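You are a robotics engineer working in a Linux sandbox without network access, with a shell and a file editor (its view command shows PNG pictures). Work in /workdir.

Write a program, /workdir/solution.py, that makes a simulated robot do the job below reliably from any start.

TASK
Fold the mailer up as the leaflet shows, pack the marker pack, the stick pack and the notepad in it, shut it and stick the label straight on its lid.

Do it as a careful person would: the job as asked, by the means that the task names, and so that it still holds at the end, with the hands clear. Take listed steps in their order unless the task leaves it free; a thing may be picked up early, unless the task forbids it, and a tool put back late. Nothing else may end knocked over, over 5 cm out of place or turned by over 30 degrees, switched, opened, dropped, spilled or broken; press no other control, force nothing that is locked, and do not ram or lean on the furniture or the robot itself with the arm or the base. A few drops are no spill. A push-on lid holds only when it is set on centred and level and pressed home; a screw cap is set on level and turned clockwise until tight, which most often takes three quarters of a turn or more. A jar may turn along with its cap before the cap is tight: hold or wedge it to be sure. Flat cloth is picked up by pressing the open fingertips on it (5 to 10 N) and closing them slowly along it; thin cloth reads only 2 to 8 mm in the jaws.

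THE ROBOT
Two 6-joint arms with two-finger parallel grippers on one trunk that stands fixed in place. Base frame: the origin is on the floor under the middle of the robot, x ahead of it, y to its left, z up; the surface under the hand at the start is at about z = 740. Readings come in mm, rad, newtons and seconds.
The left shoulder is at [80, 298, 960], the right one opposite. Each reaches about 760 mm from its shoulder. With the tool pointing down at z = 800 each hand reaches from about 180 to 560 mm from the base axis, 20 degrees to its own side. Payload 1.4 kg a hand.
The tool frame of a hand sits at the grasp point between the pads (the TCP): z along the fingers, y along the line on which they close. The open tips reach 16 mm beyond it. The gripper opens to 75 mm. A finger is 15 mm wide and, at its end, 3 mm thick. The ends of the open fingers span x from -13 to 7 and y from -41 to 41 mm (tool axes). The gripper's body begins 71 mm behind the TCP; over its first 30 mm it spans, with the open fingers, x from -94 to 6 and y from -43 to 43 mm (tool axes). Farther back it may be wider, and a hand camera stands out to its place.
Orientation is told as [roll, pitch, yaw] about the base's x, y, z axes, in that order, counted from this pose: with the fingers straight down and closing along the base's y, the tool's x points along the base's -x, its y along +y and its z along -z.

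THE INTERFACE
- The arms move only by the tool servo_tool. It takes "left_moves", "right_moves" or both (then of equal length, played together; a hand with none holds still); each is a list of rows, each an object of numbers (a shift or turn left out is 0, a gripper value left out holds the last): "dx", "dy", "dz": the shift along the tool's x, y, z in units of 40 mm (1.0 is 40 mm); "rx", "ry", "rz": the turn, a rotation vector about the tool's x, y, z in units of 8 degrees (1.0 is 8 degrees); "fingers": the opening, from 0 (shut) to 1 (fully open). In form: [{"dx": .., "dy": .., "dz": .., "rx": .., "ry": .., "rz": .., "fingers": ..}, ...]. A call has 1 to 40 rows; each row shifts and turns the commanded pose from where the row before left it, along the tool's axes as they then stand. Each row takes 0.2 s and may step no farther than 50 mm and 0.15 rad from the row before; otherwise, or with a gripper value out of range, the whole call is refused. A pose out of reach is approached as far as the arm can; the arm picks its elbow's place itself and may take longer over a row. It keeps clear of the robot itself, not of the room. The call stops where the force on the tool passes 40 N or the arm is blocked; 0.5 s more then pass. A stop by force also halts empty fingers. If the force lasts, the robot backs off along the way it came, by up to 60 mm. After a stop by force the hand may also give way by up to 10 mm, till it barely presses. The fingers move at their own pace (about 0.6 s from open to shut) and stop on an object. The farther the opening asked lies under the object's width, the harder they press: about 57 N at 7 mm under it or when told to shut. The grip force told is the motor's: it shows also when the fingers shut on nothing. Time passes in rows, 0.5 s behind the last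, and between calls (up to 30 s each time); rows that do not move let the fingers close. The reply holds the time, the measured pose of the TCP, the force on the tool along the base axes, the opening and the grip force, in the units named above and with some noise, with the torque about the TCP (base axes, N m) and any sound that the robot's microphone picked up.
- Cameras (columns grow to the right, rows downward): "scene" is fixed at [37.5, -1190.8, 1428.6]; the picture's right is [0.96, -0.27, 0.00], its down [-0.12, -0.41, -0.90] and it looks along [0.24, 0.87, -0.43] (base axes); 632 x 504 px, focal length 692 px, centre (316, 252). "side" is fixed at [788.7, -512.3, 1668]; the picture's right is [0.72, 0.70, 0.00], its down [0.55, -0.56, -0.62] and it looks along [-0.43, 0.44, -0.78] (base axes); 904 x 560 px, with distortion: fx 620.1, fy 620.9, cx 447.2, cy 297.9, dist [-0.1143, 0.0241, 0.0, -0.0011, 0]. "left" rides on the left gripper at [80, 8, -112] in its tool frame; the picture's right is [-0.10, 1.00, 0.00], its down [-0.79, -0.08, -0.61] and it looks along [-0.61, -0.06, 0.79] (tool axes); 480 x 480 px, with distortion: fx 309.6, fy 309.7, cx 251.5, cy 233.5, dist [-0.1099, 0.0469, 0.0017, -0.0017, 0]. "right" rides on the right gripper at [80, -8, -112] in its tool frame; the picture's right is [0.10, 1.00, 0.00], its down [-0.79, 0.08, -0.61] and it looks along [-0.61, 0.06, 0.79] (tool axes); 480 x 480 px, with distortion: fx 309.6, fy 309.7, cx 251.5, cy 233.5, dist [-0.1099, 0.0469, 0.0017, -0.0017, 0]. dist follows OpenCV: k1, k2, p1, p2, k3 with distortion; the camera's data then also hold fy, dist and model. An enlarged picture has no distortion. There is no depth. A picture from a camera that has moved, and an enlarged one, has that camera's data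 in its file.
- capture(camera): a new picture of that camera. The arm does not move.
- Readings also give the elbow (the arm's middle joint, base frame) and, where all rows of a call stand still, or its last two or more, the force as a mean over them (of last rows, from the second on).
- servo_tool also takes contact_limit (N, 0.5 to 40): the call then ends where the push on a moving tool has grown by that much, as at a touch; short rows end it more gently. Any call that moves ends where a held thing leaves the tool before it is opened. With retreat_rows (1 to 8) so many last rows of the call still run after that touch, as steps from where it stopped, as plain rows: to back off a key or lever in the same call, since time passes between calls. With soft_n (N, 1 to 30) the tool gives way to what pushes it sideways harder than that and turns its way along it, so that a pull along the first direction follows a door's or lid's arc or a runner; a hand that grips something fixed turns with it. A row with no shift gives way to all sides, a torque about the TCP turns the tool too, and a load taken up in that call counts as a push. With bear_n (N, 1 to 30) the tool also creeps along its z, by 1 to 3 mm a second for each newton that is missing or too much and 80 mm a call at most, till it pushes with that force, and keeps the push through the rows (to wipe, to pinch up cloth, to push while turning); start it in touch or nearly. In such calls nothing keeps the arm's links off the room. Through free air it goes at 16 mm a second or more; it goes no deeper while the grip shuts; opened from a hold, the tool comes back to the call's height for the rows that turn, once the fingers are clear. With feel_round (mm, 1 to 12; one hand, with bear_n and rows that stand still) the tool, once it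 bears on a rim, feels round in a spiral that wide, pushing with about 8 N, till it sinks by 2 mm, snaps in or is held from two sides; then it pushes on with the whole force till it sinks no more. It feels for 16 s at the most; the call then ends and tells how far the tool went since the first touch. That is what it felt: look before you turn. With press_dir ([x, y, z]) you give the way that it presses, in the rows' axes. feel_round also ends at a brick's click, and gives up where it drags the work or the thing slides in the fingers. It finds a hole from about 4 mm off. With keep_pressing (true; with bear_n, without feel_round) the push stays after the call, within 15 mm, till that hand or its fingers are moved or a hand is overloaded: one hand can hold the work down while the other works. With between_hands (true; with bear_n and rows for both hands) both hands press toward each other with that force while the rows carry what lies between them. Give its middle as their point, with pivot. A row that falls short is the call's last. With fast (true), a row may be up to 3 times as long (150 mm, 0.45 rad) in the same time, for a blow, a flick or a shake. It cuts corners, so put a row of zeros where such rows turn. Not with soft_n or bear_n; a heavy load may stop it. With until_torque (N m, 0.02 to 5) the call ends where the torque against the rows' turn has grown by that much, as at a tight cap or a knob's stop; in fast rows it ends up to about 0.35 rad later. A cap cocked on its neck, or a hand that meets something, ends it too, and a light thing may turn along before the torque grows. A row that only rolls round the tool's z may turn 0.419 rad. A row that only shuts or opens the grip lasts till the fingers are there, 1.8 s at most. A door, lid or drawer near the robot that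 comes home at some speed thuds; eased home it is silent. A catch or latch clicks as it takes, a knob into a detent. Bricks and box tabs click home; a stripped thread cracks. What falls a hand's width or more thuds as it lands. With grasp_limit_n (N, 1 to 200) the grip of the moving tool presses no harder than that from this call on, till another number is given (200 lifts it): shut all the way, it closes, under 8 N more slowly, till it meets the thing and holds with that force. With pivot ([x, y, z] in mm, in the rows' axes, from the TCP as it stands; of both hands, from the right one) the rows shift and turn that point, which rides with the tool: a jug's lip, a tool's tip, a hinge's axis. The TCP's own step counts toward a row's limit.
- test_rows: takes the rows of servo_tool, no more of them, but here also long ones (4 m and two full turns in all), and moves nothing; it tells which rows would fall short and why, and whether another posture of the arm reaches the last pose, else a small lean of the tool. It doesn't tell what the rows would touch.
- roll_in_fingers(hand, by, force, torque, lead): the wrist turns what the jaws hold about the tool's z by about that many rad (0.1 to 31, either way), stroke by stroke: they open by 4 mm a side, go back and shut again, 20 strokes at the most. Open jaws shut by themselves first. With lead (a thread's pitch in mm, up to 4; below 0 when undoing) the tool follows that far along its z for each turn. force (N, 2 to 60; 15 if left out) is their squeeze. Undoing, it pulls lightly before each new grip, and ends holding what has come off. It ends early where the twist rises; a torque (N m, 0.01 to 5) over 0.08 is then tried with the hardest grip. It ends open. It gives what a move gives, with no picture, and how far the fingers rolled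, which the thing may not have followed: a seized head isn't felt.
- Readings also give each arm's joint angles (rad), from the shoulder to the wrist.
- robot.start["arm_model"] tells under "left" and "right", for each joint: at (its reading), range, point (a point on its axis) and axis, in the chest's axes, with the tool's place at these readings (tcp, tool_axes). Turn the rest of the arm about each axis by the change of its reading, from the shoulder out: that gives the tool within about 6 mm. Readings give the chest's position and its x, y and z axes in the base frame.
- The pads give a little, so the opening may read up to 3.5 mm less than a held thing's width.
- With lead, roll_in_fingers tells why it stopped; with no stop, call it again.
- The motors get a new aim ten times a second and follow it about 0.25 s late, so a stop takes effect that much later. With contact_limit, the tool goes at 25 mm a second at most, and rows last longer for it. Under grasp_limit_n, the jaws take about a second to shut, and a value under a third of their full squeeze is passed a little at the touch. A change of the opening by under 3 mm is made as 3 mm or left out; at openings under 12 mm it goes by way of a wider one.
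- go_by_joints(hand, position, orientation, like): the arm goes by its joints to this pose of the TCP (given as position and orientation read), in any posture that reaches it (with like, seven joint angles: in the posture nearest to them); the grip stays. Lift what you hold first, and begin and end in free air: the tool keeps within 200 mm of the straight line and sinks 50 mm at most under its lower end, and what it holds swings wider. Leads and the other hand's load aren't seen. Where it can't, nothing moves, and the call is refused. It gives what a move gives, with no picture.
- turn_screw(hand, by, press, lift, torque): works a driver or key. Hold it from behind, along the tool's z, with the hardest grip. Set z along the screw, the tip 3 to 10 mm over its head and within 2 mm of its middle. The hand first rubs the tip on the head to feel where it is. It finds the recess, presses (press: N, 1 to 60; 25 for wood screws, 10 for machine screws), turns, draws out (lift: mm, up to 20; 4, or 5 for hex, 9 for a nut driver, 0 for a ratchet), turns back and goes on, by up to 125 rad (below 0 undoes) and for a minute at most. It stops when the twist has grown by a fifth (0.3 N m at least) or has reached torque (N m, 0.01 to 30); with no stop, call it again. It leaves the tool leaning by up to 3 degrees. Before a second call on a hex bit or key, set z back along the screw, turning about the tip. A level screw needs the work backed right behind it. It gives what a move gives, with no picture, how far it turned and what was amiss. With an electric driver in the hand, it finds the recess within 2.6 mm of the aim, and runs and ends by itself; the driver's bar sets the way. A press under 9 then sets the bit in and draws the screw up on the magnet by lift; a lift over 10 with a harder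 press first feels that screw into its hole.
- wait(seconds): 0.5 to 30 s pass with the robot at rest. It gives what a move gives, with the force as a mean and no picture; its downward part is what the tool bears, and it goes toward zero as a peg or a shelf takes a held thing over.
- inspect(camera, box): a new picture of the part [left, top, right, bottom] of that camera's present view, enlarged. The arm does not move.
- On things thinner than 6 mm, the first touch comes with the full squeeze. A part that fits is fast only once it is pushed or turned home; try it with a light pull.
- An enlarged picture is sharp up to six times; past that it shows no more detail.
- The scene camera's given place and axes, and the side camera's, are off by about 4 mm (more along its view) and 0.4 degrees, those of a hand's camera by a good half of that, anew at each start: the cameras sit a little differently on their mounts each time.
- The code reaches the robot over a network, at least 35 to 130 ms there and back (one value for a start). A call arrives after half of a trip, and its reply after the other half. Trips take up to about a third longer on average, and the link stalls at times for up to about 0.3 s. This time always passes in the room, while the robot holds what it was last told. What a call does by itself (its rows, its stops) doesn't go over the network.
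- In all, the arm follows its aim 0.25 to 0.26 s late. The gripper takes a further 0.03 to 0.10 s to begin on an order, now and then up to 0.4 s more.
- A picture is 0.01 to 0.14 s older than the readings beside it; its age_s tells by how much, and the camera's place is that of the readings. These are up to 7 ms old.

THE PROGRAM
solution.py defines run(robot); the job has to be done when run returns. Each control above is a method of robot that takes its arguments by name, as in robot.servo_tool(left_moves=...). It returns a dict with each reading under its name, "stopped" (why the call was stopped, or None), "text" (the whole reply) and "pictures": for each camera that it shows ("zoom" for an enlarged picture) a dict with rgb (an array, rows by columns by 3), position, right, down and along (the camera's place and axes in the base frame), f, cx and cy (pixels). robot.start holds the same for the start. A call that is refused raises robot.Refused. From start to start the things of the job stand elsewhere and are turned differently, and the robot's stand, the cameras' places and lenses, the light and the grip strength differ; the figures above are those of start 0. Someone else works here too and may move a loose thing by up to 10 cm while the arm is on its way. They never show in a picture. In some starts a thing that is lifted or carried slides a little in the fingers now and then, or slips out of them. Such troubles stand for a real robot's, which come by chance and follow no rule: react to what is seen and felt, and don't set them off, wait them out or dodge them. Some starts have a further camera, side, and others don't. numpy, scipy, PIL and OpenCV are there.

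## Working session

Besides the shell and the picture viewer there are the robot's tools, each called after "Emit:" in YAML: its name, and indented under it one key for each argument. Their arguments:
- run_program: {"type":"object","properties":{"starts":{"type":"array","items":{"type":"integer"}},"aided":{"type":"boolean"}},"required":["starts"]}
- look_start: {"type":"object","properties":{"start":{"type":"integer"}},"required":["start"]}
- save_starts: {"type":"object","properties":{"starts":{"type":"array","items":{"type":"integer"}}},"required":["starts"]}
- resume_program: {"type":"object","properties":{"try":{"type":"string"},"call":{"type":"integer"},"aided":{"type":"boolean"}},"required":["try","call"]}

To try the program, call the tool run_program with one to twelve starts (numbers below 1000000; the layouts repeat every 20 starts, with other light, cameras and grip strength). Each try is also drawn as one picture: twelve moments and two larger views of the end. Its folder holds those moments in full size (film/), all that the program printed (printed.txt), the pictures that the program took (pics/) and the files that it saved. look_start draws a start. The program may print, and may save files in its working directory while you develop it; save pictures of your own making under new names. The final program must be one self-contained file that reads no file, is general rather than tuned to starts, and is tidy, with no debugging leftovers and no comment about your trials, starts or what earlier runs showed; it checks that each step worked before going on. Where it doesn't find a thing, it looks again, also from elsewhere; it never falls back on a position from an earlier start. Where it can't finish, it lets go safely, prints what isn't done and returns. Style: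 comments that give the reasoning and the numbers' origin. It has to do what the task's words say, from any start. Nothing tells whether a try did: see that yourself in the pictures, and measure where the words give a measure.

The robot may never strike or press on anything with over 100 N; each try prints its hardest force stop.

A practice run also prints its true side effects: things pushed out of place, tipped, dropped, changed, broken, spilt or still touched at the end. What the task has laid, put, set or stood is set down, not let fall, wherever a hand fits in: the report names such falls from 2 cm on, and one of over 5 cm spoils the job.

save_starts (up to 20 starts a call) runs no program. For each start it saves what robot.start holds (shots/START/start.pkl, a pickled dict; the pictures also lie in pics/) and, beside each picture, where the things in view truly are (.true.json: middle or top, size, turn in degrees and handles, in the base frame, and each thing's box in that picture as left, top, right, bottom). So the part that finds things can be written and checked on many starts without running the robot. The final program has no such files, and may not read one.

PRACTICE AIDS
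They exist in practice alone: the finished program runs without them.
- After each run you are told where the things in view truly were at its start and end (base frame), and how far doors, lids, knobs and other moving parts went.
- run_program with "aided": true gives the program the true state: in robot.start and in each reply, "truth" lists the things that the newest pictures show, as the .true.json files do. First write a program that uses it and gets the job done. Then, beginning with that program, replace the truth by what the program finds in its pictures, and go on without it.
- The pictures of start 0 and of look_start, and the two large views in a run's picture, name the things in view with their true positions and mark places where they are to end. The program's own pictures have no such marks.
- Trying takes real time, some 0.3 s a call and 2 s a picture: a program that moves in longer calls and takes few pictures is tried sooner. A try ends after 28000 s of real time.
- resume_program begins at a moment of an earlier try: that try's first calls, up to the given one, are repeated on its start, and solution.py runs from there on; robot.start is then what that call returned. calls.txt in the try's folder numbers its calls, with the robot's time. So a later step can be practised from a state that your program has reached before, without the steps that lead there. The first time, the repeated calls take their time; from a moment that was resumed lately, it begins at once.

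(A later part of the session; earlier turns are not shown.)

Emit:
run_program:
  starts: [200,201,202,203,204,205,206,207,208,209,210,211]

```text
start 200: the program ran to its end; ended at 2098 s after 1094 calls; force stops 0; side effects: none; picture: runs/126_start200/film.png
truly, at the start (base frame, mm): mailer middle [355.0, 52.0, 741.0], turned -175.0 degrees; marker pack middle [563.0, 260.0, 750.0], turned -115.0 degrees; mailer inside top [355.0, 48.0, 743.0], turned -175.0 degrees; stick pack middle [463.0, 258.0, 750.0], turned 108.0 degrees; notepad middle [357.0, 299.0, 749.0], turned -25.0 degrees; label middle [359.0, -420.0, 815.0], turned -77.0 degrees; mailer back wall middle [363.0, -44.0, 741.0], turned to -0.0 degrees (shut 90.0, open 0.0); mailer lid middle [371.0, -139.0, 741.0], turned to 0.0 degrees (shut 90.0, open 0.0); mailer right lid wing middle [255.0, -150.0, 741.0], turned to 0.0 degrees (shut 90.0, open 0.0); mailer right back ear middle [234.0, -54.0, 741.0], turned to 0.0 degrees (shut 90.0, open 0.0); mailer tuck flap middle [378.0, -230.0, 741.0], turned to -0.0 degrees (shut 90.0, open 0.0); mailer front wall middle [346.0, 148.0, 741.0], turned to 0.0 degrees (shut 90.0, open 0.0); mailer right outer wall middle [219.0, 41.0, 741.0], turned to -0.0 degrees (shut 90.0, open 0.0); mailer left lid wing middle [487.0, -130.0, 741.0], turned to 0.0 degrees (shut 90.0, open 0.0); mailer left back ear middle [491.0, -32.0, 741.0], turned to 0.0 degrees (shut 90.0, open 0.0); mailer right front ear middle [218.0, 136.0, 741.0], turned to -0.0 degrees (shut 90.0, open 0.0)
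truly, at the end (base frame, mm): mailer middle [439.0, 8.0, 741.0], turned -73.0 degrees; marker pack middle [473.0, 22.0, 753.0], turned 105.0 degrees; mailer inside top [443.0, 9.0, 743.0], turned -73.0 degrees; stick pack middle [421.0, 5.0, 753.0], turned -72.0 degrees; notepad middle [439.0, 11.0, 773.0], turned -73.0 degrees; label middle [446.0, -11.0, 806.0], turned -73.0 degrees; label feeder middle [398.0, -411.0, 777.0], turned -77.0 degrees; mailer left wall top middle [410.0, 104.0, 807.0], turned to 87.4 degrees (shut 90.0, open 0.0); mailer left front ear middle [376.0, 94.0, 773.0], turned to 89.6 degrees (shut 90.0, open 0.0); mailer left outer wall middle [409.0, 107.0, 774.0], turned to 89.6 degrees (shut 90.0, open 0.0); mailer left inner wall middle [411.0, 100.0, 775.0], turned to 92.0 degrees (shut 90.0, open 0.0); mailer left lid wing middle [413.0, 95.0, 780.0], turned to 94.0 degrees (shut 90.0, open 0.0); mailer left back ear middle [443.0, 114.0, 772.0], turned to 89.6 degrees (shut 90.0, open 0.0); mailer right front ear middle [434.0, -98.0, 773.0], turned to 89.6 degrees (shut 90.0, open 0.0); mailer right wall top middle [468.0, -88.0, 807.0], turned to 88.9 degrees (shut 90.0, open 0.0); mailer right outer wall middle [469.0, -91.0, 774.0], turned to 89.6 degrees (shut 90.0, open 0.0)
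truly, parts that move: mailer back wall turns from 90 (shut) to 0 (open) degrees: -0 at the start, -0.1 to 91 on the way, 90.7 at the end; mailer lid turns from 90 (shut) to 0 (open) degrees: 0 at the start, -25.2 to 91.5 on the way, 91.5 at the end; mailer right lid wing turns from 90 (shut) to 0 (open) degrees: 0 at the start, 0 to 164.7 on the way, 97.6 at the end; mailer right back ear turns from 90 (shut) to 0 (open) degrees: 0 at the start, 0 to 158.7 on the way, 89.6 at the end; mailer tuck flap turns from 90 (shut) to 0 (open) degrees: -0 at the start, -0 to 115.3 on the way, 88.1 at the end; mailer front wall turns from 90 (shut) to 0 (open) degrees: 0 at the start, 0 to 151.3 on the way, 89.4 at the end; mailer right outer wall turns from 90 (shut) to 0 (open) degrees: -0 at the start, -0 to 90.5 on the way, 89.6 at the end; mailer left lid wing turns from 90 (shut) to 0 (open) degrees: 0 at the start, 0 to 158.2 on the way, 94 at the end
The label is 3 mm from its place and 0 degrees askew.
The mailer is folded, packed, shut and labelled.

start 201: the program ran to its end; ended at 1946 s after 1026 calls; force stops 0; side effects: none; picture: runs/126_start201/film.png
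truly, at the start (base frame, mm): mailer middle [437.0, -112.0, 741.0], turned 2.0 degrees; marker pack middle [487.0, 335.0, 750.0], turned 25.0 degrees; mailer inside top [437.0, -108.0, 743.0], turned 2.0 degrees; stick pack middle [247.0, 209.0, 750.0], turned 148.0 degrees; notepad middle [266.0, 430.0, 749.0], turned -51.0 degrees; label middle [256.0, -389.0, 815.0], turned -79.0 degrees; label feeder middle [296.0, -382.0, 777.0], turned -79.0 degrees; mailer left lid wing middle [314.0, 77.0, 741.0], turned to 0.0 degrees (shut 90.0, open 0.0); mailer tuck flap middle [427.0, 171.0, 741.0], turned to -0.0 degrees (shut 90.0, open 0.0); mailer lid middle [430.0, 80.0, 741.0], turned to 0.0 degrees (shut 90.0, open 0.0); mailer left back ear middle [305.0, -21.0, 741.0], turned to 0.0 degrees (shut 90.0, open 0.0); mailer left front ear middle [312.0, -211.0, 741.0], turned to -0.0 degrees (shut 90.0, open 0.0); mailer back wall middle [434.0, -15.0, 741.0], turned to -0.0 degrees (shut 90.0, open 0.0); mailer right lid wing middle [546.0, 85.0, 741.0], turned to 0.0 degrees (shut 90.0, open 0.0); mailer front wall middle [441.0, -208.0, 741.0], turned to 0.0 degrees (shut 90.0, open 0.0); mailer left outer wall middle [301.0, -117.0, 741.0], turned to 0.0 degrees (shut 90.0, open 0.0)
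truly, at the end (base frame, mm): mailer middle [448.0, 10.0, 741.0], turned -73.0 degrees; marker pack middle [484.0, 18.0, 753.0], turned -74.0 degrees; mailer inside top [452.0, 12.0, 743.0], turned -73.0 degrees; stick pack middle [431.0, 6.0, 753.0], turned 105.0 degrees; notepad middle [451.0, 11.0, 773.0], turned 105.0 degrees; label middle [456.0, -8.0, 806.0], turned -73.0 degrees; label feeder middle [296.0, -382.0, 777.0], turned -79.0 degrees; mailer left wall top middle [419.0, 106.0, 806.0], turned to 93.0 degrees (shut 90.0, open 0.0); mailer left front ear middle [385.0, 96.0, 773.0], turned to 89.6 degrees (shut 90.0, open 0.0); mailer left outer wall middle [418.0, 110.0, 774.0], turned to 89.6 degrees (shut 90.0, open 0.0); mailer left inner wall middle [420.0, 103.0, 774.0], turned to 86.3 degrees (shut 90.0, open 0.0); mailer left lid wing middle [423.0, 97.0, 780.0], turned to 95.4 degrees (shut 90.0, open 0.0); mailer left back ear middle [453.0, 116.0, 772.0], turned to 89.6 degrees (shut 90.0, open 0.0); mailer right front ear middle [444.0, -96.0, 773.0], turned to 89.6 degrees (shut 90.0, open 0.0); mailer right wall top middle [478.0, -85.0, 806.0], turned to 93.1 degrees (shut 90.0, open 0.0); mailer right outer wall middle [479.0, -89.0, 774.0], turned to 89.6 degrees (shut 90.0, open 0.0)
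truly, parts that move: mailer left lid wing turns from 90 (shut) to 0 (open) degrees: 0 at the start, 0 to 162 on the way, 95.4 at the end; mailer tuck flap turns from 90 (shut) to 0 (open) degrees: -0 at the start, -0 to 118.7 on the way, 88.1 at the end; mailer lid turns from 90 (shut) to 0 (open) degrees: 0 at the start, -25 to 91.5 on the way, 91.5 at the end; mailer left back ear turns from 90 (shut) to 0 (open) degrees: 0 at the start, 0 to 157.8 on the way, 89.6 at the end; mailer left front ear turns from 90 (shut) to 0 (open) degrees: -0 at the start, -39 to 156.7 on the way, 89.6 at the end; mailer back wall turns from 90 (shut) to 0 (open) degrees: -0 at the start, -0 to 91 on the way, 90.7 at the end; mailer right lid wing turns from 90 (shut) to 0 (open) degrees: 0 at the start, -0.8 to 158.9 on the way, 94.1 at the end; mailer front wall turns from 90 (shut) to 0 (open) degrees: 0 at the start, 0 to 149.6 on the way, 89.4 at the end
The label is 3 mm from its place and 0 degrees askew.
The mailer is folded, packed, shut and labelled.

start 202: the program ran to its end; ended at 1886 s after 945 calls; force stops 0; side effects: none; picture: runs/126_start202/film.png
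truly, at the start (base frame, mm): mailer middle [383.0, 50.0, 741.0], turned -91.0 degrees; marker pack middle [549.0, 373.0, 750.0], turned 176.0 degrees; mailer inside top [387.0, 50.0, 743.0], turned -91.0 degrees; stick pack middle [503.0, 534.0, 750.0], turned -147.0 degrees; notepad middle [352.0, 505.0, 749.0], turned 48.0 degrees; label middle [478.0, -359.0, 815.0], turned -59.0 degrees; mailer front wall middle [287.0, 51.0, 741.0], turned to 0.0 degrees (shut 90.0, open 0.0); mailer right front ear middle [286.0, -78.0, 741.0], turned to -0.0 degrees (shut 90.0, open 0.0); mailer right outer wall middle [381.0, -86.0, 741.0], turned to 0.0 degrees (shut 90.0, open 0.0); mailer right wall top middle [380.0, -122.0, 741.0], turned to 0.0 degrees (shut 90.0, open 0.0); mailer left front ear middle [290.0, 180.0, 741.0], turned to -0.0 degrees (shut 90.0, open 0.0); mailer right inner wall middle [380.0, -158.0, 741.0], turned to 0.0 degrees (shut 90.0, open 0.0); mailer left outer wall middle [385.0, 186.0, 741.0], turned to 0.0 degrees (shut 90.0, open 0.0); mailer back wall middle [479.0, 48.0, 741.0], turned to -0.0 degrees (shut 90.0, open 0.0); mailer right back ear middle [476.0, -81.0, 741.0], turned to 0.0 degrees (shut 90.0, open 0.0); mailer left wall top middle [385.0, 221.0, 741.0], turned to 0.0 degrees (shut 90.0, open 0.0)
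truly, at the end (base frame, mm): mailer middle [435.0, -37.0, 741.0], turned -74.0 degrees; marker pack middle [470.0, -35.0, 753.0], turned 102.0 degrees; mailer inside top [438.0, -36.0, 743.0], turned -74.0 degrees; stick pack middle [415.0, -47.0, 753.0], turned 106.0 degrees; notepad middle [431.0, -34.0, 773.0], turned -74.0 degrees; label middle [438.0, -54.0, 806.0], turned -74.0 degrees; label feeder middle [513.0, -338.0, 777.0], turned -59.0 degrees; mailer right front ear middle [428.0, -143.0, 773.0], turned to 89.6 degrees (shut 90.0, open 0.0); mailer right wall top middle [463.0, -133.0, 807.0], turned to 87.9 degrees (shut 90.0, open 0.0); mailer right outer wall middle [463.0, -136.0, 774.0], turned to 89.6 degrees (shut 90.0, open 0.0); mailer right inner wall middle [461.0, -130.0, 775.0], turned to 91.5 degrees (shut 90.0, open 0.0); mailer right lid wing middle [460.0, -123.0, 780.0], turned to 95.3 degrees (shut 90.0, open 0.0); mailer left wall top middle [407.0, 59.0, 807.0], turned to 89.0 degrees (shut 90.0, open 0.0); mailer front wall middle [373.0, -55.0, 774.0], turned to 89.4 degrees (shut 90.0, open 0.0); mailer tuck flap middle [376.0, -54.0, 773.0], turned to 88.3 degrees (shut 90.0, open 0.0); mailer right back ear middle [496.0, -123.0, 772.0], turned to 89.6 degrees (shut 90.0, open 0.0)
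truly, parts that move: mailer front wall turns from 90 (shut) to 0 (open) degrees: 0 at the start, 0 to 148.9 on the way, 89.4 at the end; mailer right front ear turns from 90 (shut) to 0 (open) degrees: -0 at the start, -36.3 to 157.4 on the way, 89.6 at the end; mailer right outer wall turns from 90 (shut) to 0 (open) degrees: 0 at the start, 0 to 90.5 on the way, 89.6 at the end; mailer right wall top turns from 90 (shut) to 0 (open) degrees: 0 at the start, 0 to 89.1 on the way, 87.9 at the end; mailer left front ear turns from 90 (shut) to 0 (open) degrees: -0 at the start, -36.3 to 158.5 on the way, 89.6 at the end; mailer right inner wall turns from 90 (shut) to 0 (open) degrees: 0 at the start, 0 to 128.4 on the way, 91.5 at the end; mailer left outer wall turns from 90 (shut) to 0 (open) degrees: 0 at the start, 0 to 90.5 on the way, 89.6 at the end; mailer back wall turns from 90 (shut) to 0 (open) degrees: -0 at the start, -0 to 90.9 on the way, 90.9 at the end
The label is 1 mm from its place and 0 degrees askew.
The mailer is folded, packed, shut and labelled.

start 203: the program ran to its end; ended at 2384 s after 1271 calls; force stops 1, the hardest at 40 N; side effects: none; picture: runs/126_start203/film.png
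truly, at the start (base frame, mm): mailer middle [466.0, -85.0, 741.0], turned -114.0 degrees; marker pack middle [701.0, 332.0, 750.0], turned 63.0 degrees; mailer inside top [469.0, -87.0, 743.0], turned -114.0 degrees; stick pack middle [558.0, 290.0, 750.0], turned 19.0 degrees; notepad middle [425.0, 200.0, 749.0], turned 117.0 degrees; label middle [405.0, -472.0, 815.0], turned -52.0 degrees; mailer right front ear middle [327.0, -165.0, 741.0], turned to -0.0 degrees (shut 90.0, open 0.0); mailer front wall middle [378.0, -46.0, 741.0], turned to 0.0 degrees (shut 90.0, open 0.0); mailer right outer wall middle [411.0, -210.0, 741.0], turned to 0.0 degrees (shut 90.0, open 0.0); mailer right wall top middle [396.0, -243.0, 741.0], turned to 0.0 degrees (shut 90.0, open 0.0); mailer right inner wall middle [382.0, -275.0, 741.0], turned to 0.0 degrees (shut 90.0, open 0.0); mailer right back ear middle [501.0, -241.0, 741.0], turned to 0.0 degrees (shut 90.0, open 0.0); mailer left front ear middle [430.0, 71.0, 741.0], turned to -0.0 degrees (shut 90.0, open 0.0); mailer back wall middle [554.0, -124.0, 741.0], turned to -0.0 degrees (shut 90.0, open 0.0); mailer left outer wall middle [520.0, 39.0, 741.0], turned to 0.0 degrees (shut 90.0, open 0.0); mailer left wall top middle [535.0, 72.0, 741.0], turned to 0.0 degrees (shut 90.0, open 0.0)
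truly, at the end (base frame, mm): mailer middle [438.0, 24.0, 741.0], turned -74.0 degrees; marker pack middle [477.0, 30.0, 753.0], turned -74.0 degrees; mailer inside top [442.0, 25.0, 743.0], turned -74.0 degrees; stick pack middle [423.0, 12.0, 753.0], turned -74.0 degrees; notepad middle [437.0, 19.0, 773.0], turned -74.0 degrees; label middle [445.0, 2.0, 806.0], turned -76.0 degrees; label feeder middle [437.0, -447.0, 777.0], turned -52.0 degrees; mailer left wall top middle [412.0, 120.0, 807.0], turned to 87.0 degrees (shut 90.0, open 0.0); mailer left front ear middle [377.0, 110.0, 773.0], turned to 89.6 degrees (shut 90.0, open 0.0); mailer left outer wall middle [411.0, 123.0, 774.0], turned to 89.6 degrees (shut 90.0, open 0.0); mailer left inner wall middle [413.0, 116.0, 775.0], turned to 92.3 degrees (shut 90.0, open 0.0); mailer left lid wing middle [415.0, 110.0, 780.0], turned to 96.2 degrees (shut 90.0, open 0.0); mailer left back ear middle [445.0, 129.0, 772.0], turned to 89.6 degrees (shut 90.0, open 0.0); mailer right front ear middle [431.0, -82.0, 773.0], turned to 89.6 degrees (shut 90.0, open 0.0); mailer right wall top middle [465.0, -73.0, 806.0], turned to 93.3 degrees (shut 90.0, open 0.0); mailer right outer wall middle [466.0, -76.0, 774.0], turned to 89.6 degrees (shut 90.0, open 0.0)
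truly, parts that move: mailer right front ear turns from 90 (shut) to 0 (open) degrees: -0 at the start, -32.5 to 157.4 on the way, 89.6 at the end; mailer front wall turns from 90 (shut) to 0 (open) degrees: 0 at the start, 0 to 148.1 on the way, 89.4 at the end; mailer right outer wall turns from 90 (shut) to 0 (open) degrees: 0 at the start, 0 to 90.6 on the way, 89.6 at the end; mailer right wall top turns from 90 (shut) to 0 (open) degrees: 0 at the start, -0.3 to 94 on the way, 93.3 at the end; mailer right inner wall turns from 90 (shut) to 0 (open) degrees: 0 at the start, 0 to 127 on the way, 86.1 at the end; mailer right back ear turns from 90 (shut) to 0 (open) degrees: 0 at the start, 0 to 158.1 on the way, 89.6 at the end; mailer left front ear turns from 90 (shut) to 0 (open) degrees: -0 at the start, -32.5 to 157.8 on the way, 89.6 at the end; mailer back wall turns from 90 (shut) to 0 (open) degrees: -0 at the start, -0 to 90.8 on the way, 90.7 at the end
Broke off: could not get at the marker pack
Broke off: could not get at the marker pack
The label is 2 mm from its place and 1 degrees askew.
The mailer is folded, packed, shut and labelled.

start 204: the program ran to its end; ended at 2183 s after 1087 calls; force stops 1, the hardest at 42 N; side effects: none; picture: runs/126_start204/film.png
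truly, at the start (base frame, mm): mailer middle [413.0, 218.0, 741.0], turned -141.0 degrees; marker pack middle [323.0, 533.0, 750.0], turned -141.0 degrees; mailer inside top [415.0, 215.0, 743.0], turned -141.0 degrees; stick pack middle [453.0, 467.0, 750.0], turned -58.0 degrees; notepad middle [234.0, 398.0, 749.0], turned -104.0 degrees; label middle [385.0, -205.0, 815.0], turned -102.0 degrees; mailer right inner wall middle [252.0, 87.0, 741.0], turned to 0.0 degrees (shut 90.0, open 0.0); mailer right wall top middle [280.0, 109.0, 741.0], turned to 0.0 degrees (shut 90.0, open 0.0); mailer right outer wall middle [307.0, 132.0, 741.0], turned to 0.0 degrees (shut 90.0, open 0.0); mailer right back ear middle [373.0, 63.0, 741.0], turned to 0.0 degrees (shut 90.0, open 0.0); mailer front wall middle [352.0, 293.0, 741.0], turned to 0.0 degrees (shut 90.0, open 0.0); mailer right front ear middle [253.0, 210.0, 741.0], turned to -0.0 degrees (shut 90.0, open 0.0); mailer left front ear middle [452.0, 373.0, 741.0], turned to -0.0 degrees (shut 90.0, open 0.0); mailer right lid wing middle [445.0, -5.0, 741.0], turned to 0.0 degrees (shut 90.0, open 0.0); mailer back wall middle [474.0, 143.0, 741.0], turned to -0.0 degrees (shut 90.0, open 0.0); mailer left outer wall middle [518.0, 304.0, 741.0], turned to 0.0 degrees (shut 90.0, open 0.0)
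truly, at the end (base frame, mm): mailer middle [438.0, 35.0, 741.0], turned -87.0 degrees; marker pack middle [472.0, 37.0, 753.0], turned 92.0 degrees; mailer inside top [442.0, 36.0, 743.0], turned -87.0 degrees; stick pack middle [418.0, 39.0, 753.0], turned -87.0 degrees; notepad middle [441.0, 43.0, 773.0], turned -87.0 degrees; label middle [445.0, 19.0, 806.0], turned -88.0 degrees; label feeder middle [425.0, -214.0, 777.0], turned -102.0 degrees; mailer left wall top middle [433.0, 135.0, 807.0], turned to 87.3 degrees (shut 90.0, open 0.0); mailer left front ear middle [398.0, 134.0, 773.0], turned to 89.6 degrees (shut 90.0, open 0.0); mailer left outer wall middle [433.0, 139.0, 774.0], turned to 89.6 degrees (shut 90.0, open 0.0); mailer left inner wall middle [433.0, 132.0, 775.0], turned to 92.1 degrees (shut 90.0, open 0.0); mailer left lid wing middle [434.0, 126.0, 780.0], turned to 93.3 degrees (shut 90.0, open 0.0); mailer left back ear middle [468.0, 137.0, 772.0], turned to 89.6 degrees (shut 90.0, open 0.0); mailer right front ear middle [408.0, -66.0, 773.0], turned to 89.6 degrees (shut 90.0, open 0.0); mailer right wall top middle [444.0, -65.0, 806.0], turned to 91.8 degrees (shut 90.0, open 0.0); mailer right outer wall middle [444.0, -68.0, 774.0], turned to 89.6 degrees (shut 90.0, open 0.0)
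truly, parts that move: mailer right inner wall turns from 90 (shut) to 0 (open) degrees: 0 at the start, 0 to 125 on the way, 87.5 at the end; mailer right wall top turns from 90 (shut) to 0 (open) degrees: 0 at the start, -0.1 to 92.9 on the way, 91.8 at the end; mailer right outer wall turns from 90 (shut) to 0 (open) degrees: 0 at the start, 0 to 90.5 on the way, 89.6 at the end; mailer right back ear turns from 90 (shut) to 0 (open) degrees: 0 at the start, 0 to 158.3 on the way, 89.6 at the end; mailer front wall turns from 90 (shut) to 0 (open) degrees: 0 at the start, 0 to 149.4 on the way, 89.4 at the end; mailer right front ear turns from 90 (shut) to 0 (open) degrees: -0 at the start, -38.3 to 156.4 on the way, 89.6 at the end; mailer left front ear turns from 90 (shut) to 0 (open) degrees: -0 at the start, -38.3 to 157.7 on the way, 89.6 at the end; mailer right lid wing turns from 90 (shut) to 0 (open) degrees: 0 at the start, -0.7 to 158.7 on the way, 89.8 at the end
The label is 6 mm from its place and 0 degrees askew.
The mailer is folded, packed, shut and labelled.

start 205: the program ran to its end; ended at 2061 s after 1035 calls; force stops 0; side effects: none; picture: runs/126_start205/film.png
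truly, at the start (base frame, mm): mailer middle [448.0, 91.0, 741.0], turned -113.0 degrees; marker pack middle [561.0, 557.0, 750.0], turned 20.0 degrees; mailer inside top [452.0, 90.0, 743.0], turned -113.0 degrees; stick pack middle [541.0, 455.0, 750.0], turned 9.0 degrees; notepad middle [684.0, 229.0, 749.0], turned -54.0 degrees; label middle [489.0, -236.0, 815.0], turned -95.0 degrees; mailer right front ear middle [310.0, 11.0, 741.0], turned to -0.0 degrees (shut 90.0, open 0.0); mailer right wall top middle [380.0, -67.0, 741.0], turned to 0.0 degrees (shut 90.0, open 0.0); mailer right inner wall middle [366.0, -99.0, 741.0], turned to 0.0 degrees (shut 90.0, open 0.0); mailer right outer wall middle [394.0, -34.0, 741.0], turned to 0.0 degrees (shut 90.0, open 0.0); mailer front wall middle [360.0, 129.0, 741.0], turned to 0.0 degrees (shut 90.0, open 0.0); mailer right back ear middle [485.0, -65.0, 741.0], turned to 0.0 degrees (shut 90.0, open 0.0); mailer back wall middle [537.0, 53.0, 741.0], turned to -0.0 degrees (shut 90.0, open 0.0); mailer left front ear middle [412.0, 247.0, 741.0], turned to -0.0 degrees (shut 90.0, open 0.0); mailer right lid wing middle [579.0, -92.0, 741.0], turned to 0.0 degrees (shut 90.0, open 0.0); label feeder middle [529.0, -239.0, 777.0], turned -95.0 degrees
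truly, at the end (base frame, mm): mailer middle [445.0, 66.0, 741.0], turned -96.0 degrees; marker pack middle [479.0, 55.0, 753.0], turned -96.0 degrees; mailer inside top [449.0, 65.0, 743.0], turned -96.0 degrees; stick pack middle [425.0, 62.0, 753.0], turned -98.0 degrees; notepad middle [449.0, 67.0, 773.0], turned -95.0 degrees; label middle [444.0, 46.0, 806.0], turned -96.0 degrees; mailer left front ear middle [420.0, 169.0, 773.0], turned to 89.6 degrees (shut 90.0, open 0.0); mailer left wall top middle [456.0, 165.0, 806.0], turned to 92.8 degrees (shut 90.0, open 0.0); mailer left outer wall middle [456.0, 169.0, 774.0], turned to 89.6 degrees (shut 90.0, open 0.0); mailer left inner wall middle [455.0, 162.0, 774.0], turned to 86.6 degrees (shut 90.0, open 0.0); mailer left lid wing middle [455.0, 154.0, 780.0], turned to 96.6 degrees (shut 90.0, open 0.0); mailer left back ear middle [490.0, 161.0, 772.0], turned to 89.6 degrees (shut 90.0, open 0.0); label feeder middle [529.0, -239.0, 777.0], turned -96.0 degrees; mailer front wall middle [381.0, 73.0, 774.0], turned to 89.4 degrees (shut 90.0, open 0.0); mailer tuck flap middle [384.0, 72.0, 773.0], turned to 88.1 degrees (shut 90.0, open 0.0); mailer lid middle [446.0, 66.0, 804.0], turned to 91.4 degrees (shut 90.0, open 0.0)
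truly, parts that move: mailer right front ear turns from 90 (shut) to 0 (open) degrees: -0 at the start, -30.8 to 157.2 on the way, 89.6 at the end; mailer right wall top turns from 90 (shut) to 0 (open) degrees: 0 at the start, -0.1 to 91.5 on the way, 90.5 at the end; mailer right inner wall turns from 90 (shut) to 0 (open) degrees: 0 at the start, 0 to 128.9 on the way, 88.9 at the end; mailer right outer wall turns from 90 (shut) to 0 (open) degrees: 0 at the start, 0 to 90.5 on the way, 89.6 at the end; mailer front wall turns from 90 (shut) to 0 (open) degrees: 0 at the start, 0 to 147.7 on the way, 89.4 at the end; mailer right back ear turns from 90 (shut) to 0 (open) degrees: 0 at the start, 0 to 158.2 on the way, 89.6 at the end; mailer back wall turns from 90 (shut) to 0 (open) degrees: -0 at the start, -0 to 91.1 on the way, 90.7 at the end; mailer left front ear turns from 90 (shut) to 0 (open) degrees: -0 at the start, -30.8 to 156.6 on the way, 89.6 at the end
The label is 3 mm from its place and 0 degrees askew.
The mailer is folded, packed, shut and labelled.

start 206: the program ran to its end; ended at 1946 s after 956 calls; force stops 0; side effects: none; picture: runs/126_start206/film.png
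truly, at the start (base frame, mm): mailer middle [293.0, 50.0, 741.0], turned -97.0 degrees; marker pack middle [367.0, 360.0, 750.0], turned -5.0 degrees; mailer inside top [297.0, 50.0, 743.0], turned -97.0 degrees; stick pack middle [522.0, 384.0, 750.0], turned 75.0 degrees; notepad middle [349.0, 489.0, 749.0], turned 118.0 degrees; label middle [268.0, -364.0, 815.0], turned -70.0 degrees; mailer front wall middle [197.0, 63.0, 741.0], turned to 0.0 degrees (shut 90.0, open 0.0); mailer left inner wall middle [319.0, 256.0, 741.0], turned to 0.0 degrees (shut 90.0, open 0.0); mailer right outer wall middle [275.0, -85.0, 741.0], turned to 0.0 degrees (shut 90.0, open 0.0); mailer back wall middle [389.0, 38.0, 741.0], turned to -0.0 degrees (shut 90.0, open 0.0); mailer right front ear middle [182.0, -65.0, 741.0], turned to -0.0 degrees (shut 90.0, open 0.0); mailer left wall top middle [315.0, 221.0, 741.0], turned to 0.0 degrees (shut 90.0, open 0.0); mailer right wall top middle [271.0, -120.0, 741.0], turned to 0.0 degrees (shut 90.0, open 0.0); mailer right back ear middle [371.0, -89.0, 741.0], turned to 0.0 degrees (shut 90.0, open 0.0); mailer left front ear middle [215.0, 190.0, 741.0], turned to -0.0 degrees (shut 90.0, open 0.0); mailer left outer wall middle [310.0, 185.0, 741.0], turned to 0.0 degrees (shut 90.0, open 0.0)
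truly, at the end (base frame, mm): mailer middle [432.0, 2.0, 741.0], turned -76.0 degrees; marker pack middle [465.0, 9.0, 753.0], turned -76.0 degrees; mailer inside top [436.0, 3.0, 743.0], turned -76.0 degrees; stick pack middle [413.0, 3.0, 753.0], turned 104.0 degrees; notepad middle [430.0, 4.0, 773.0], turned -76.0 degrees; label middle [435.0, -19.0, 806.0], turned -75.0 degrees; label feeder middle [306.0, -350.0, 777.0], turned -70.0 degrees; mailer left wall top middle [407.0, 99.0, 806.0], turned to 92.5 degrees (shut 90.0, open 0.0); mailer left front ear middle [372.0, 90.0, 773.0], turned to 89.6 degrees (shut 90.0, open 0.0); mailer right front ear middle [422.0, -104.0, 773.0], turned to 89.6 degrees (shut 90.0, open 0.0); mailer left outer wall middle [406.0, 102.0, 774.0], turned to 89.6 degrees (shut 90.0, open 0.0); mailer right wall top middle [457.0, -95.0, 806.0], turned to 93.3 degrees (shut 90.0, open 0.0); mailer left inner wall middle [408.0, 95.0, 774.0], turned to 86.8 degrees (shut 90.0, open 0.0); mailer left lid wing middle [410.0, 89.0, 780.0], turned to 95.0 degrees (shut 90.0, open 0.0); mailer left back ear middle [441.0, 107.0, 772.0], turned to 89.6 degrees (shut 90.0, open 0.0); mailer right outer wall middle [458.0, -99.0, 774.0], turned to 89.6 degrees (shut 90.0, open 0.0)
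truly, parts that move: mailer front wall turns from 90 (shut) to 0 (open) degrees: 0 at the start, 0 to 147.4 on the way, 89.3 at the end; mailer left inner wall turns from 90 (shut) to 0 (open) degrees: 0 at the start, 0 to 124.4 on the way, 86.8 at the end; mailer right outer wall turns from 90 (shut) to 0 (open) degrees: 0 at the start, 0 to 90.6 on the way, 89.6 at the end; mailer back wall turns from 90 (shut) to 0 (open) degrees: -0 at the start, -0 to 91.1 on the way, 91.1 at the end; mailer right front ear turns from 90 (shut) to 0 (open) degrees: -0 at the start, -29.2 to 157.4 on the way, 89.6 at the end; mailer left wall top turns from 90 (shut) to 0 (open) degrees: 0 at the start, -0.1 to 93.9 on the way, 92.5 at the end; mailer right wall top turns from 90 (shut) to 0 (open) degrees: 0 at the start, 0 to 94 on the way, 93.3 at the end; mailer right back ear turns from 90 (shut) to 0 (open) degrees: 0 at the start, 0 to 157 on the way, 89.6 at the end
The label is 2 mm from its place and 1 degrees askew.
The mailer is folded, packed, shut and labelled.

start 207: the program ran to its end; ended at 2049 s after 1048 calls; force stops 0; side effects: none; picture: runs/126_start207/film.png
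truly, at the start (base frame, mm): mailer middle [353.0, 88.0, 741.0], turned -124.0 degrees; marker pack middle [428.0, 473.0, 750.0], turned 82.0 degrees; mailer inside top [356.0, 85.0, 743.0], turned -124.0 degrees; stick pack middle [569.0, 283.0, 750.0], turned -34.0 degrees; notepad middle [240.0, 435.0, 749.0], turned 2.0 degrees; label middle [395.0, -347.0, 815.0], turned -77.0 degrees; mailer right outer wall middle [276.0, -25.0, 741.0], turned to 0.0 degrees (shut 90.0, open 0.0); mailer right wall top middle [256.0, -54.0, 741.0], turned to 0.0 degrees (shut 90.0, open 0.0); mailer right front ear middle [202.0, 35.0, 741.0], turned to -0.0 degrees (shut 90.0, open 0.0); mailer left front ear middle [347.0, 247.0, 741.0], turned to -0.0 degrees (shut 90.0, open 0.0); mailer right inner wall middle [236.0, -84.0, 741.0], turned to 0.0 degrees (shut 90.0, open 0.0); mailer right back ear middle [359.0, -72.0, 741.0], turned to 0.0 degrees (shut 90.0, open 0.0); mailer front wall middle [273.0, 142.0, 741.0], turned to 0.0 degrees (shut 90.0, open 0.0); mailer back wall middle [433.0, 33.0, 741.0], turned to -0.0 degrees (shut 90.0, open 0.0); mailer left outer wall middle [430.0, 200.0, 741.0], turned to 0.0 degrees (shut 90.0, open 0.0); mailer left wall top middle [450.0, 230.0, 741.0], turned to 0.0 degrees (shut 90.0, open 0.0)
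truly, at the end (base frame, mm): mailer middle [447.0, 8.0, 741.0], turned -73.0 degrees; marker pack middle [478.0, 18.0, 753.0], turned -74.0 degrees; mailer inside top [451.0, 9.0, 743.0], turned -73.0 degrees; stick pack middle [429.0, 1.0, 753.0], turned 108.0 degrees; notepad middle [443.0, 4.0, 773.0], turned 108.0 degrees; label middle [450.0, -10.0, 806.0], turned -74.0 degrees; label feeder middle [434.0, -338.0, 777.0], turned -77.0 degrees; mailer left wall top middle [417.0, 104.0, 807.0], turned to 87.3 degrees (shut 90.0, open 0.0); mailer left front ear middle [383.0, 93.0, 773.0], turned to 89.6 degrees (shut 90.0, open 0.0); mailer left outer wall middle [416.0, 107.0, 774.0], turned to 89.6 degrees (shut 90.0, open 0.0); mailer left inner wall middle [418.0, 100.0, 775.0], turned to 92.0 degrees (shut 90.0, open 0.0); mailer left lid wing middle [421.0, 94.0, 780.0], turned to 95.5 degrees (shut 90.0, open 0.0); mailer left back ear middle [450.0, 114.0, 772.0], turned to 89.6 degrees (shut 90.0, open 0.0); mailer right wall top middle [476.0, -88.0, 807.0], turned to 87.8 degrees (shut 90.0, open 0.0); mailer right outer wall middle [477.0, -91.0, 774.0], turned to 89.6 degrees (shut 90.0, open 0.0); mailer right inner wall middle [475.0, -84.0, 775.0], turned to 91.6 degrees (shut 90.0, open 0.0)
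truly, parts that move: mailer right outer wall turns from 90 (shut) to 0 (open) degrees: 0 at the start, 0 to 90.5 on the way, 89.6 at the end; mailer right wall top turns from 90 (shut) to 0 (open) degrees: 0 at the start, -0.2 to 89.1 on the way, 87.8 at the end; mailer right front ear turns from 90 (shut) to 0 (open) degrees: -0 at the start, -41.6 to 157.5 on the way, 89.6 at the end; mailer left front ear turns from 90 (shut) to 0 (open) degrees: -0 at the start, -41.6 to 156.5 on the way, 89.6 at the end; mailer right inner wall turns from 90 (shut) to 0 (open) degrees: 0 at the start, 0 to 130.5 on the way, 91.6 at the end; mailer right back ear turns from 90 (shut) to 0 (open) degrees: 0 at the start, 0 to 158.1 on the way, 89.6 at the end; mailer front wall turns from 90 (shut) to 0 (open) degrees: 0 at the start, 0 to 150.2 on the way, 89.4 at the end; mailer back wall turns from 90 (shut) to 0 (open) degrees: -0 at the start, -0.1 to 91 on the way, 91 at the end
The label is 1 mm from its place and 0 degrees askew.
The mailer is folded, packed, shut and labelled.

start 208: the program ran to its end; ended at 2105 s after 1051 calls; force stops 2, the hardest at 40 N; side effects: none; picture: runs/126_start208/film.png
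truly, at the start (base frame, mm): mailer middle [386.0, -13.0, 741.0], turned -112.0 degrees; marker pack middle [471.0, 487.0, 750.0], turned 167.0 degrees; mailer inside top [390.0, -14.0, 743.0], turned -112.0 degrees; stick pack middle [312.0, 372.0, 750.0], turned -93.0 degrees; notepad middle [303.0, 237.0, 749.0], turned -21.0 degrees; label middle [398.0, -379.0, 815.0], turned -84.0 degrees; mailer left front ear middle [347.0, 142.0, 741.0], turned to -0.0 degrees (shut 90.0, open 0.0); mailer left inner wall middle [465.0, 179.0, 741.0], turned to 0.0 degrees (shut 90.0, open 0.0); mailer left wall top middle [452.0, 146.0, 741.0], turned to 0.0 degrees (shut 90.0, open 0.0); mailer left outer wall middle [438.0, 113.0, 741.0], turned to 0.0 degrees (shut 90.0, open 0.0); mailer right front ear middle [249.0, -96.0, 741.0], turned to -0.0 degrees (shut 90.0, open 0.0); mailer front wall middle [297.0, 24.0, 741.0], turned to 0.0 degrees (shut 90.0, open 0.0); mailer right outer wall middle [335.0, -139.0, 741.0], turned to 0.0 degrees (shut 90.0, open 0.0); mailer right wall top middle [321.0, -172.0, 741.0], turned to 0.0 degrees (shut 90.0, open 0.0); mailer right inner wall middle [308.0, -205.0, 741.0], turned to 0.0 degrees (shut 90.0, open 0.0); mailer left back ear middle [523.0, 70.0, 741.0], turned to 0.0 degrees (shut 90.0, open 0.0)
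truly, at the end (base frame, mm): mailer middle [447.0, 8.0, 741.0], turned -72.0 degrees; marker pack middle [479.0, 16.0, 753.0], turned 105.0 degrees; mailer inside top [450.0, 10.0, 743.0], turned -72.0 degrees; stick pack middle [429.0, -1.0, 753.0], turned 107.0 degrees; notepad middle [445.0, 6.0, 773.0], turned -73.0 degrees; label middle [450.0, -13.0, 806.0], turned -72.0 degrees; label feeder middle [438.0, -375.0, 777.0], turned -84.0 degrees; mailer left wall top middle [416.0, 104.0, 807.0], turned to 87.0 degrees (shut 90.0, open 0.0); mailer left front ear middle [382.0, 93.0, 773.0], turned to 89.6 degrees (shut 90.0, open 0.0); mailer left outer wall middle [415.0, 107.0, 774.0], turned to 89.6 degrees (shut 90.0, open 0.0); mailer left inner wall middle [417.0, 100.0, 775.0], turned to 92.3 degrees (shut 90.0, open 0.0); mailer left lid wing middle [420.0, 94.0, 780.0], turned to 96.2 degrees (shut 90.0, open 0.0); mailer left back ear middle [449.0, 114.0, 772.0], turned to 89.6 degrees (shut 90.0, open 0.0); mailer right front ear middle [443.0, -98.0, 773.0], turned to 89.6 degrees (shut 90.0, open 0.0); mailer right wall top middle [477.0, -87.0, 806.0], turned to 93.1 degrees (shut 90.0, open 0.0); mailer right outer wall middle [478.0, -90.0, 774.0], turned to 89.6 degrees (shut 90.0, open 0.0)
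truly, parts that move: mailer left front ear turns from 90 (shut) to 0 (open) degrees: -0 at the start, -36.5 to 158 on the way, 89.6 at the end; mailer left inner wall turns from 90 (shut) to 0 (open) degrees: 0 at the start, 0 to 130.6 on the way, 92.3 at the end; mailer left wall top turns from 90 (shut) to 0 (open) degrees: 0 at the start, -0.2 to 88.6 on the way, 87 at the end; mailer left outer wall turns from 90 (shut) to 0 (open) degrees: 0 at the start, 0 to 90.5 on the way, 89.6 at the end; mailer right front ear turns from 90 (shut) to 0 (open) degrees: -0 at the start, -36.5 to 157.7 on the way, 89.6 at the end; mailer front wall turns from 90 (shut) to 0 (open) degrees: 0 at the start, 0 to 149 on the way, 89.3 at the end; mailer right outer wall turns from 90 (shut) to 0 (open) degrees: 0 at the start, 0 to 90.6 on the way, 89.6 at the end; mailer right wall top turns from 90 (shut) to 0 (open) degrees: 0 at the start, 0 to 93.9 on the way, 93.1 at the end
The label is 4 mm from its place and 0 degrees askew.
The mailer is folded, packed, shut and labelled.

start 209: the program ran to its end; ended at 2105 s after 1084 calls; force stops 0; side effects: none; picture: runs/126_start209/film.png
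truly, at the start (base frame, mm): mailer middle [457.0, -36.0, 741.0], turned 125.0 degrees; marker pack middle [607.0, 297.0, 750.0], turned 131.0 degrees; mailer inside top [454.0, -38.0, 743.0], turned 125.0 degrees; stick pack middle [335.0, 258.0, 750.0], turned -106.0 degrees; notepad middle [605.0, 156.0, 749.0], turned 139.0 degrees; label middle [457.0, -408.0, 815.0], turned -78.0 degrees; mailer lid middle [300.0, -146.0, 741.0], turned to 0.0 degrees (shut 90.0, open 0.0); mailer back wall middle [378.0, -91.0, 741.0], turned to -0.0 degrees (shut 90.0, open 0.0); mailer right lid wing middle [233.0, -51.0, 741.0], turned to 0.0 degrees (shut 90.0, open 0.0); mailer tuck flap middle [225.0, -198.0, 741.0], turned to -0.0 degrees (shut 90.0, open 0.0); mailer left lid wing middle [366.0, -242.0, 741.0], turned to 0.0 degrees (shut 90.0, open 0.0); mailer right back ear middle [305.0, 15.0, 741.0], turned to 0.0 degrees (shut 90.0, open 0.0); mailer left back ear middle [453.0, -196.0, 741.0], turned to 0.0 degrees (shut 90.0, open 0.0); mailer right outer wall middle [379.0, 75.0, 741.0], turned to 0.0 degrees (shut 90.0, open 0.0); mailer left outer wall middle [535.0, -148.0, 741.0], turned to 0.0 degrees (shut 90.0, open 0.0); mailer right wall top middle [359.0, 105.0, 741.0], turned to 0.0 degrees (shut 90.0, open 0.0)
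truly, at the end (base frame, mm): mailer middle [445.0, -7.0, 741.0], turned -73.0 degrees; marker pack middle [477.0, 3.0, 753.0], turned 107.0 degrees; mailer inside top [449.0, -6.0, 743.0], turned -73.0 degrees; stick pack middle [428.0, -15.0, 753.0], turned 106.0 degrees; notepad middle [447.0, -7.0, 773.0], turned 106.0 degrees; label middle [448.0, -26.0, 806.0], turned -73.0 degrees; label feeder middle [497.0, -399.0, 777.0], turned -78.0 degrees; mailer left wall top middle [416.0, 89.0, 807.0], turned to 87.1 degrees (shut 90.0, open 0.0); mailer left front ear middle [382.0, 78.0, 773.0], turned to 89.6 degrees (shut 90.0, open 0.0); mailer left outer wall middle [415.0, 92.0, 774.0], turned to 89.6 degrees (shut 90.0, open 0.0); mailer right front ear middle [440.0, -113.0, 773.0], turned to 89.6 degrees (shut 90.0, open 0.0); mailer left inner wall middle [417.0, 85.0, 775.0], turned to 92.2 degrees (shut 90.0, open 0.0); mailer left lid wing middle [419.0, 79.0, 780.0], turned to 94.5 degrees (shut 90.0, open 0.0); mailer right wall top middle [474.0, -103.0, 806.0], turned to 91.2 degrees (shut 90.0, open 0.0); mailer left back ear middle [449.0, 99.0, 772.0], turned to 89.6 degrees (shut 90.0, open 0.0); mailer right outer wall middle [475.0, -106.0, 774.0], turned to 89.6 degrees (shut 90.0, open 0.0)
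truly, parts that move: mailer lid turns from 90 (shut) to 0 (open) degrees: 0 at the start, -24.7 to 91.2 on the way, 91.2 at the end; mailer back wall turns from 90 (shut) to 0 (open) degrees: -0 at the start, -0 to 91 on the way, 90.9 at the end; mailer right lid wing turns from 90 (shut) to 0 (open) degrees: 0 at the start, -0.1 to 162.3 on the way, 95.5 at the end; mailer tuck flap turns from 90 (shut) to 0 (open) degrees: -0 at the start, -0 to 118.1 on the way, 88.4 at the end; mailer left lid wing turns from 90 (shut) to 0 (open) degrees: 0 at the start, 0 to 159.2 on the way, 94.5 at the end; mailer right back ear turns from 90 (shut) to 0 (open) degrees: 0 at the start, 0 to 159.3 on the way, 89.6 at the end; mailer left back ear turns from 90 (shut) to 0 (open) degrees: 0 at the start, 0 to 157.7 on the way, 89.6 at the end; mailer right outer wall turns from 90 (shut) to 0 (open) degrees: 0 at the start, 0 to 90.5 on the way, 89.6 at the end
The label is 3 mm from its place and 0 degrees askew.
The mailer is folded, packed, shut and labelled.

start 210: the program ran to its end; ended at 2152 s after 1061 calls; force stops 0; side effects: none; picture: runs/126_start210/film.png
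truly, at the start (base frame, mm): mailer middle [316.0, 62.0, 741.0], turned -89.0 degrees; marker pack middle [381.0, 367.0, 750.0], turned 177.0 degrees; mailer inside top [320.0, 62.0, 743.0], turned -89.0 degrees; stick pack middle [303.0, 461.0, 750.0], turned 122.0 degrees; notepad middle [573.0, 277.0, 749.0], turned -10.0 degrees; label middle [529.0, -198.0, 815.0], turned -88.0 degrees; mailer left inner wall middle [311.0, 269.0, 741.0], turned to 0.0 degrees (shut 90.0, open 0.0); mailer front wall middle [220.0, 59.0, 741.0], turned to 0.0 degrees (shut 90.0, open 0.0); mailer left wall top middle [312.0, 234.0, 741.0], turned to 0.0 degrees (shut 90.0, open 0.0); mailer right front ear middle [224.0, -69.0, 741.0], turned to -0.0 degrees (shut 90.0, open 0.0); mailer right outer wall middle [319.0, -74.0, 741.0], turned to 0.0 degrees (shut 90.0, open 0.0); mailer left outer wall middle [313.0, 198.0, 741.0], turned to 0.0 degrees (shut 90.0, open 0.0); mailer left front ear middle [218.0, 188.0, 741.0], turned to -0.0 degrees (shut 90.0, open 0.0); mailer right wall top middle [320.0, -110.0, 741.0], turned to 0.0 degrees (shut 90.0, open 0.0); mailer back wall middle [413.0, 64.0, 741.0], turned to -0.0 degrees (shut 90.0, open 0.0); mailer right back ear middle [414.0, -65.0, 741.0], turned to 0.0 degrees (shut 90.0, open 0.0)
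truly, at the end (base frame, mm): mailer middle [435.0, 23.0, 741.0], turned -74.0 degrees; marker pack middle [467.0, 29.0, 753.0], turned 105.0 degrees; mailer inside top [439.0, 24.0, 743.0], turned -74.0 degrees; stick pack middle [415.0, 20.0, 753.0], turned 105.0 degrees; notepad middle [432.0, 27.0, 773.0], turned -75.0 degrees; label middle [439.0, 5.0, 806.0], turned -75.0 degrees; mailer left wall top middle [408.0, 119.0, 807.0], turned to 87.5 degrees (shut 90.0, open 0.0); mailer left front ear middle [374.0, 110.0, 773.0], turned to 89.6 degrees (shut 90.0, open 0.0); mailer left outer wall middle [407.0, 122.0, 774.0], turned to 89.6 degrees (shut 90.0, open 0.0); mailer left inner wall middle [409.0, 116.0, 775.0], turned to 91.9 degrees (shut 90.0, open 0.0); mailer left lid wing middle [412.0, 109.0, 780.0], turned to 96.0 degrees (shut 90.0, open 0.0); mailer left back ear middle [442.0, 129.0, 772.0], turned to 89.6 degrees (shut 90.0, open 0.0); mailer right front ear middle [428.0, -83.0, 773.0], turned to 89.6 degrees (shut 90.0, open 0.0); mailer right wall top middle [462.0, -74.0, 806.0], turned to 93.0 degrees (shut 90.0, open 0.0); mailer right outer wall middle [463.0, -77.0, 774.0], turned to 89.6 degrees (shut 90.0, open 0.0); mailer right inner wall middle [461.0, -70.0, 774.0], turned to 86.3 degrees (shut 90.0, open 0.0)
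truly, parts that move: mailer left inner wall turns from 90 (shut) to 0 (open) degrees: 0 at the start, 0 to 124.8 on the way, 91.9 at the end; mailer front wall turns from 90 (shut) to 0 (open) degrees: 0 at the start, 0 to 148 on the way, 89.4 at the end; mailer left wall top turns from 90 (shut) to 0 (open) degrees: 0 at the start, 0 to 88.6 on the way, 87.5 at the end; mailer right front ear turns from 90 (shut) to 0 (open) degrees: -0 at the start, -32 to 157.2 on the way, 89.6 at the end; mailer right outer wall turns from 90 (shut) to 0 (open) degrees: 0 at the start, 0 to 90.5 on the way, 89.6 at the end; mailer left outer wall turns from 90 (shut) to 0 (open) degrees: 0 at the start, 0 to 90.5 on the way, 89.6 at the end; mailer left front ear turns from 90 (shut) to 0 (open) degrees: -0 at the start, -32 to 158.8 on the way, 89.6 at the end; mailer right wall top turns from 90 (shut) to 0 (open) degrees: 0 at the start, -0.1 to 93.9 on the way, 93 at the end
The label is 2 mm from its place and 0 degrees askew.
The mailer is folded, packed, shut and labelled.

start 211: the program ran to its end; ended at 2033 s after 991 calls; force stops 0; side effects: none; picture: runs/126_start211/film.png
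truly, at the start (base frame, mm): mailer middle [345.0, 61.0, 741.0], turned -98.0 degrees; marker pack middle [533.0, 319.0, 750.0], turned -98.0 degrees; mailer inside top [349.0, 60.0, 743.0], turned -98.0 degrees; stick pack middle [509.0, 485.0, 750.0], turned -46.0 degrees; notepad middle [327.0, 407.0, 749.0], turned -45.0 degrees; label middle [284.0, -310.0, 815.0], turned -97.0 degrees; mailer right front ear middle [234.0, -54.0, 741.0], turned to -0.0 degrees (shut 90.0, open 0.0); mailer right outer wall middle [327.0, -74.0, 741.0], turned to 0.0 degrees (shut 90.0, open 0.0); mailer right wall top middle [323.0, -110.0, 741.0], turned to 0.0 degrees (shut 90.0, open 0.0); mailer front wall middle [250.0, 73.0, 741.0], turned to 0.0 degrees (shut 90.0, open 0.0); mailer right inner wall middle [318.0, -145.0, 741.0], turned to 0.0 degrees (shut 90.0, open 0.0); mailer right back ear middle [423.0, -80.0, 741.0], turned to 0.0 degrees (shut 90.0, open 0.0); mailer back wall middle [441.0, 48.0, 741.0], turned to -0.0 degrees (shut 90.0, open 0.0); mailer left inner wall middle [373.0, 266.0, 741.0], turned to 0.0 degrees (shut 90.0, open 0.0); mailer left wall top middle [368.0, 231.0, 741.0], turned to 0.0 degrees (shut 90.0, open 0.0); mailer left front ear middle [268.0, 201.0, 741.0], turned to -0.0 degrees (shut 90.0, open 0.0)
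truly, at the end (base frame, mm): mailer middle [444.0, 20.0, 741.0], turned -74.0 degrees; marker pack middle [475.0, 32.0, 753.0], turned -75.0 degrees; mailer inside top [448.0, 21.0, 743.0], turned -74.0 degrees; stick pack middle [425.0, 17.0, 753.0], turned 104.0 degrees; notepad middle [443.0, 21.0, 773.0], turned 107.0 degrees; label middle [448.0, 1.0, 806.0], turned -75.0 degrees; label feeder middle [324.0, -315.0, 777.0], turned -97.0 degrees; mailer left wall top middle [416.0, 116.0, 806.0], turned to 92.6 degrees (shut 90.0, open 0.0); mailer left front ear middle [382.0, 106.0, 773.0], turned to 89.6 degrees (shut 90.0, open 0.0); mailer left outer wall middle [415.0, 119.0, 774.0], turned to 89.6 degrees (shut 90.0, open 0.0); mailer left inner wall middle [417.0, 112.0, 774.0], turned to 86.7 degrees (shut 90.0, open 0.0); mailer left lid wing middle [419.0, 106.0, 780.0], turned to 94.4 degrees (shut 90.0, open 0.0); mailer left back ear middle [450.0, 125.0, 772.0], turned to 89.6 degrees (shut 90.0, open 0.0); mailer right front ear middle [437.0, -86.0, 773.0], turned to 89.6 degrees (shut 90.0, open 0.0); mailer right wall top middle [471.0, -77.0, 807.0], turned to 88.8 degrees (shut 90.0, open 0.0); mailer right outer wall middle [472.0, -80.0, 774.0], turned to 89.6 degrees (shut 90.0, open 0.0)
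truly, parts that move: mailer right front ear turns from 90 (shut) to 0 (open) degrees: -0 at the start, -53.4 to 156.1 on the way, 89.6 at the end; mailer right outer wall turns from 90 (shut) to 0 (open) degrees: 0 at the start, 0 to 90.5 on the way, 89.6 at the end; mailer right wall top turns from 90 (shut) to 0 (open) degrees: 0 at the start, 0 to 89.4 on the way, 88.8 at the end; mailer front wall turns from 90 (shut) to 0 (open) degrees: 0 at the start, 0 to 153.4 on the way, 89.4 at the end; mailer right inner wall turns from 90 (shut) to 0 (open) degrees: 0 at the start, -0.1 to 128.4 on the way, 90.6 at the end; mailer right back ear turns from 90 (shut) to 0 (open) degrees: 0 at the start, 0 to 159.5 on the way, 89.6 at the end; mailer back wall turns from 90 (shut) to 0 (open) degrees: -0 at the start, -0.2 to 91 on the way, 90.9 at the end; mailer left inner wall turns from 90 (shut) to 0 (open) degrees: 0 at the start, 0 to 126.7 on the way, 86.7 at the end
The label is 1 mm from its place and 2 degrees askew.
The mailer is folded, packed, shut and labelled.
```

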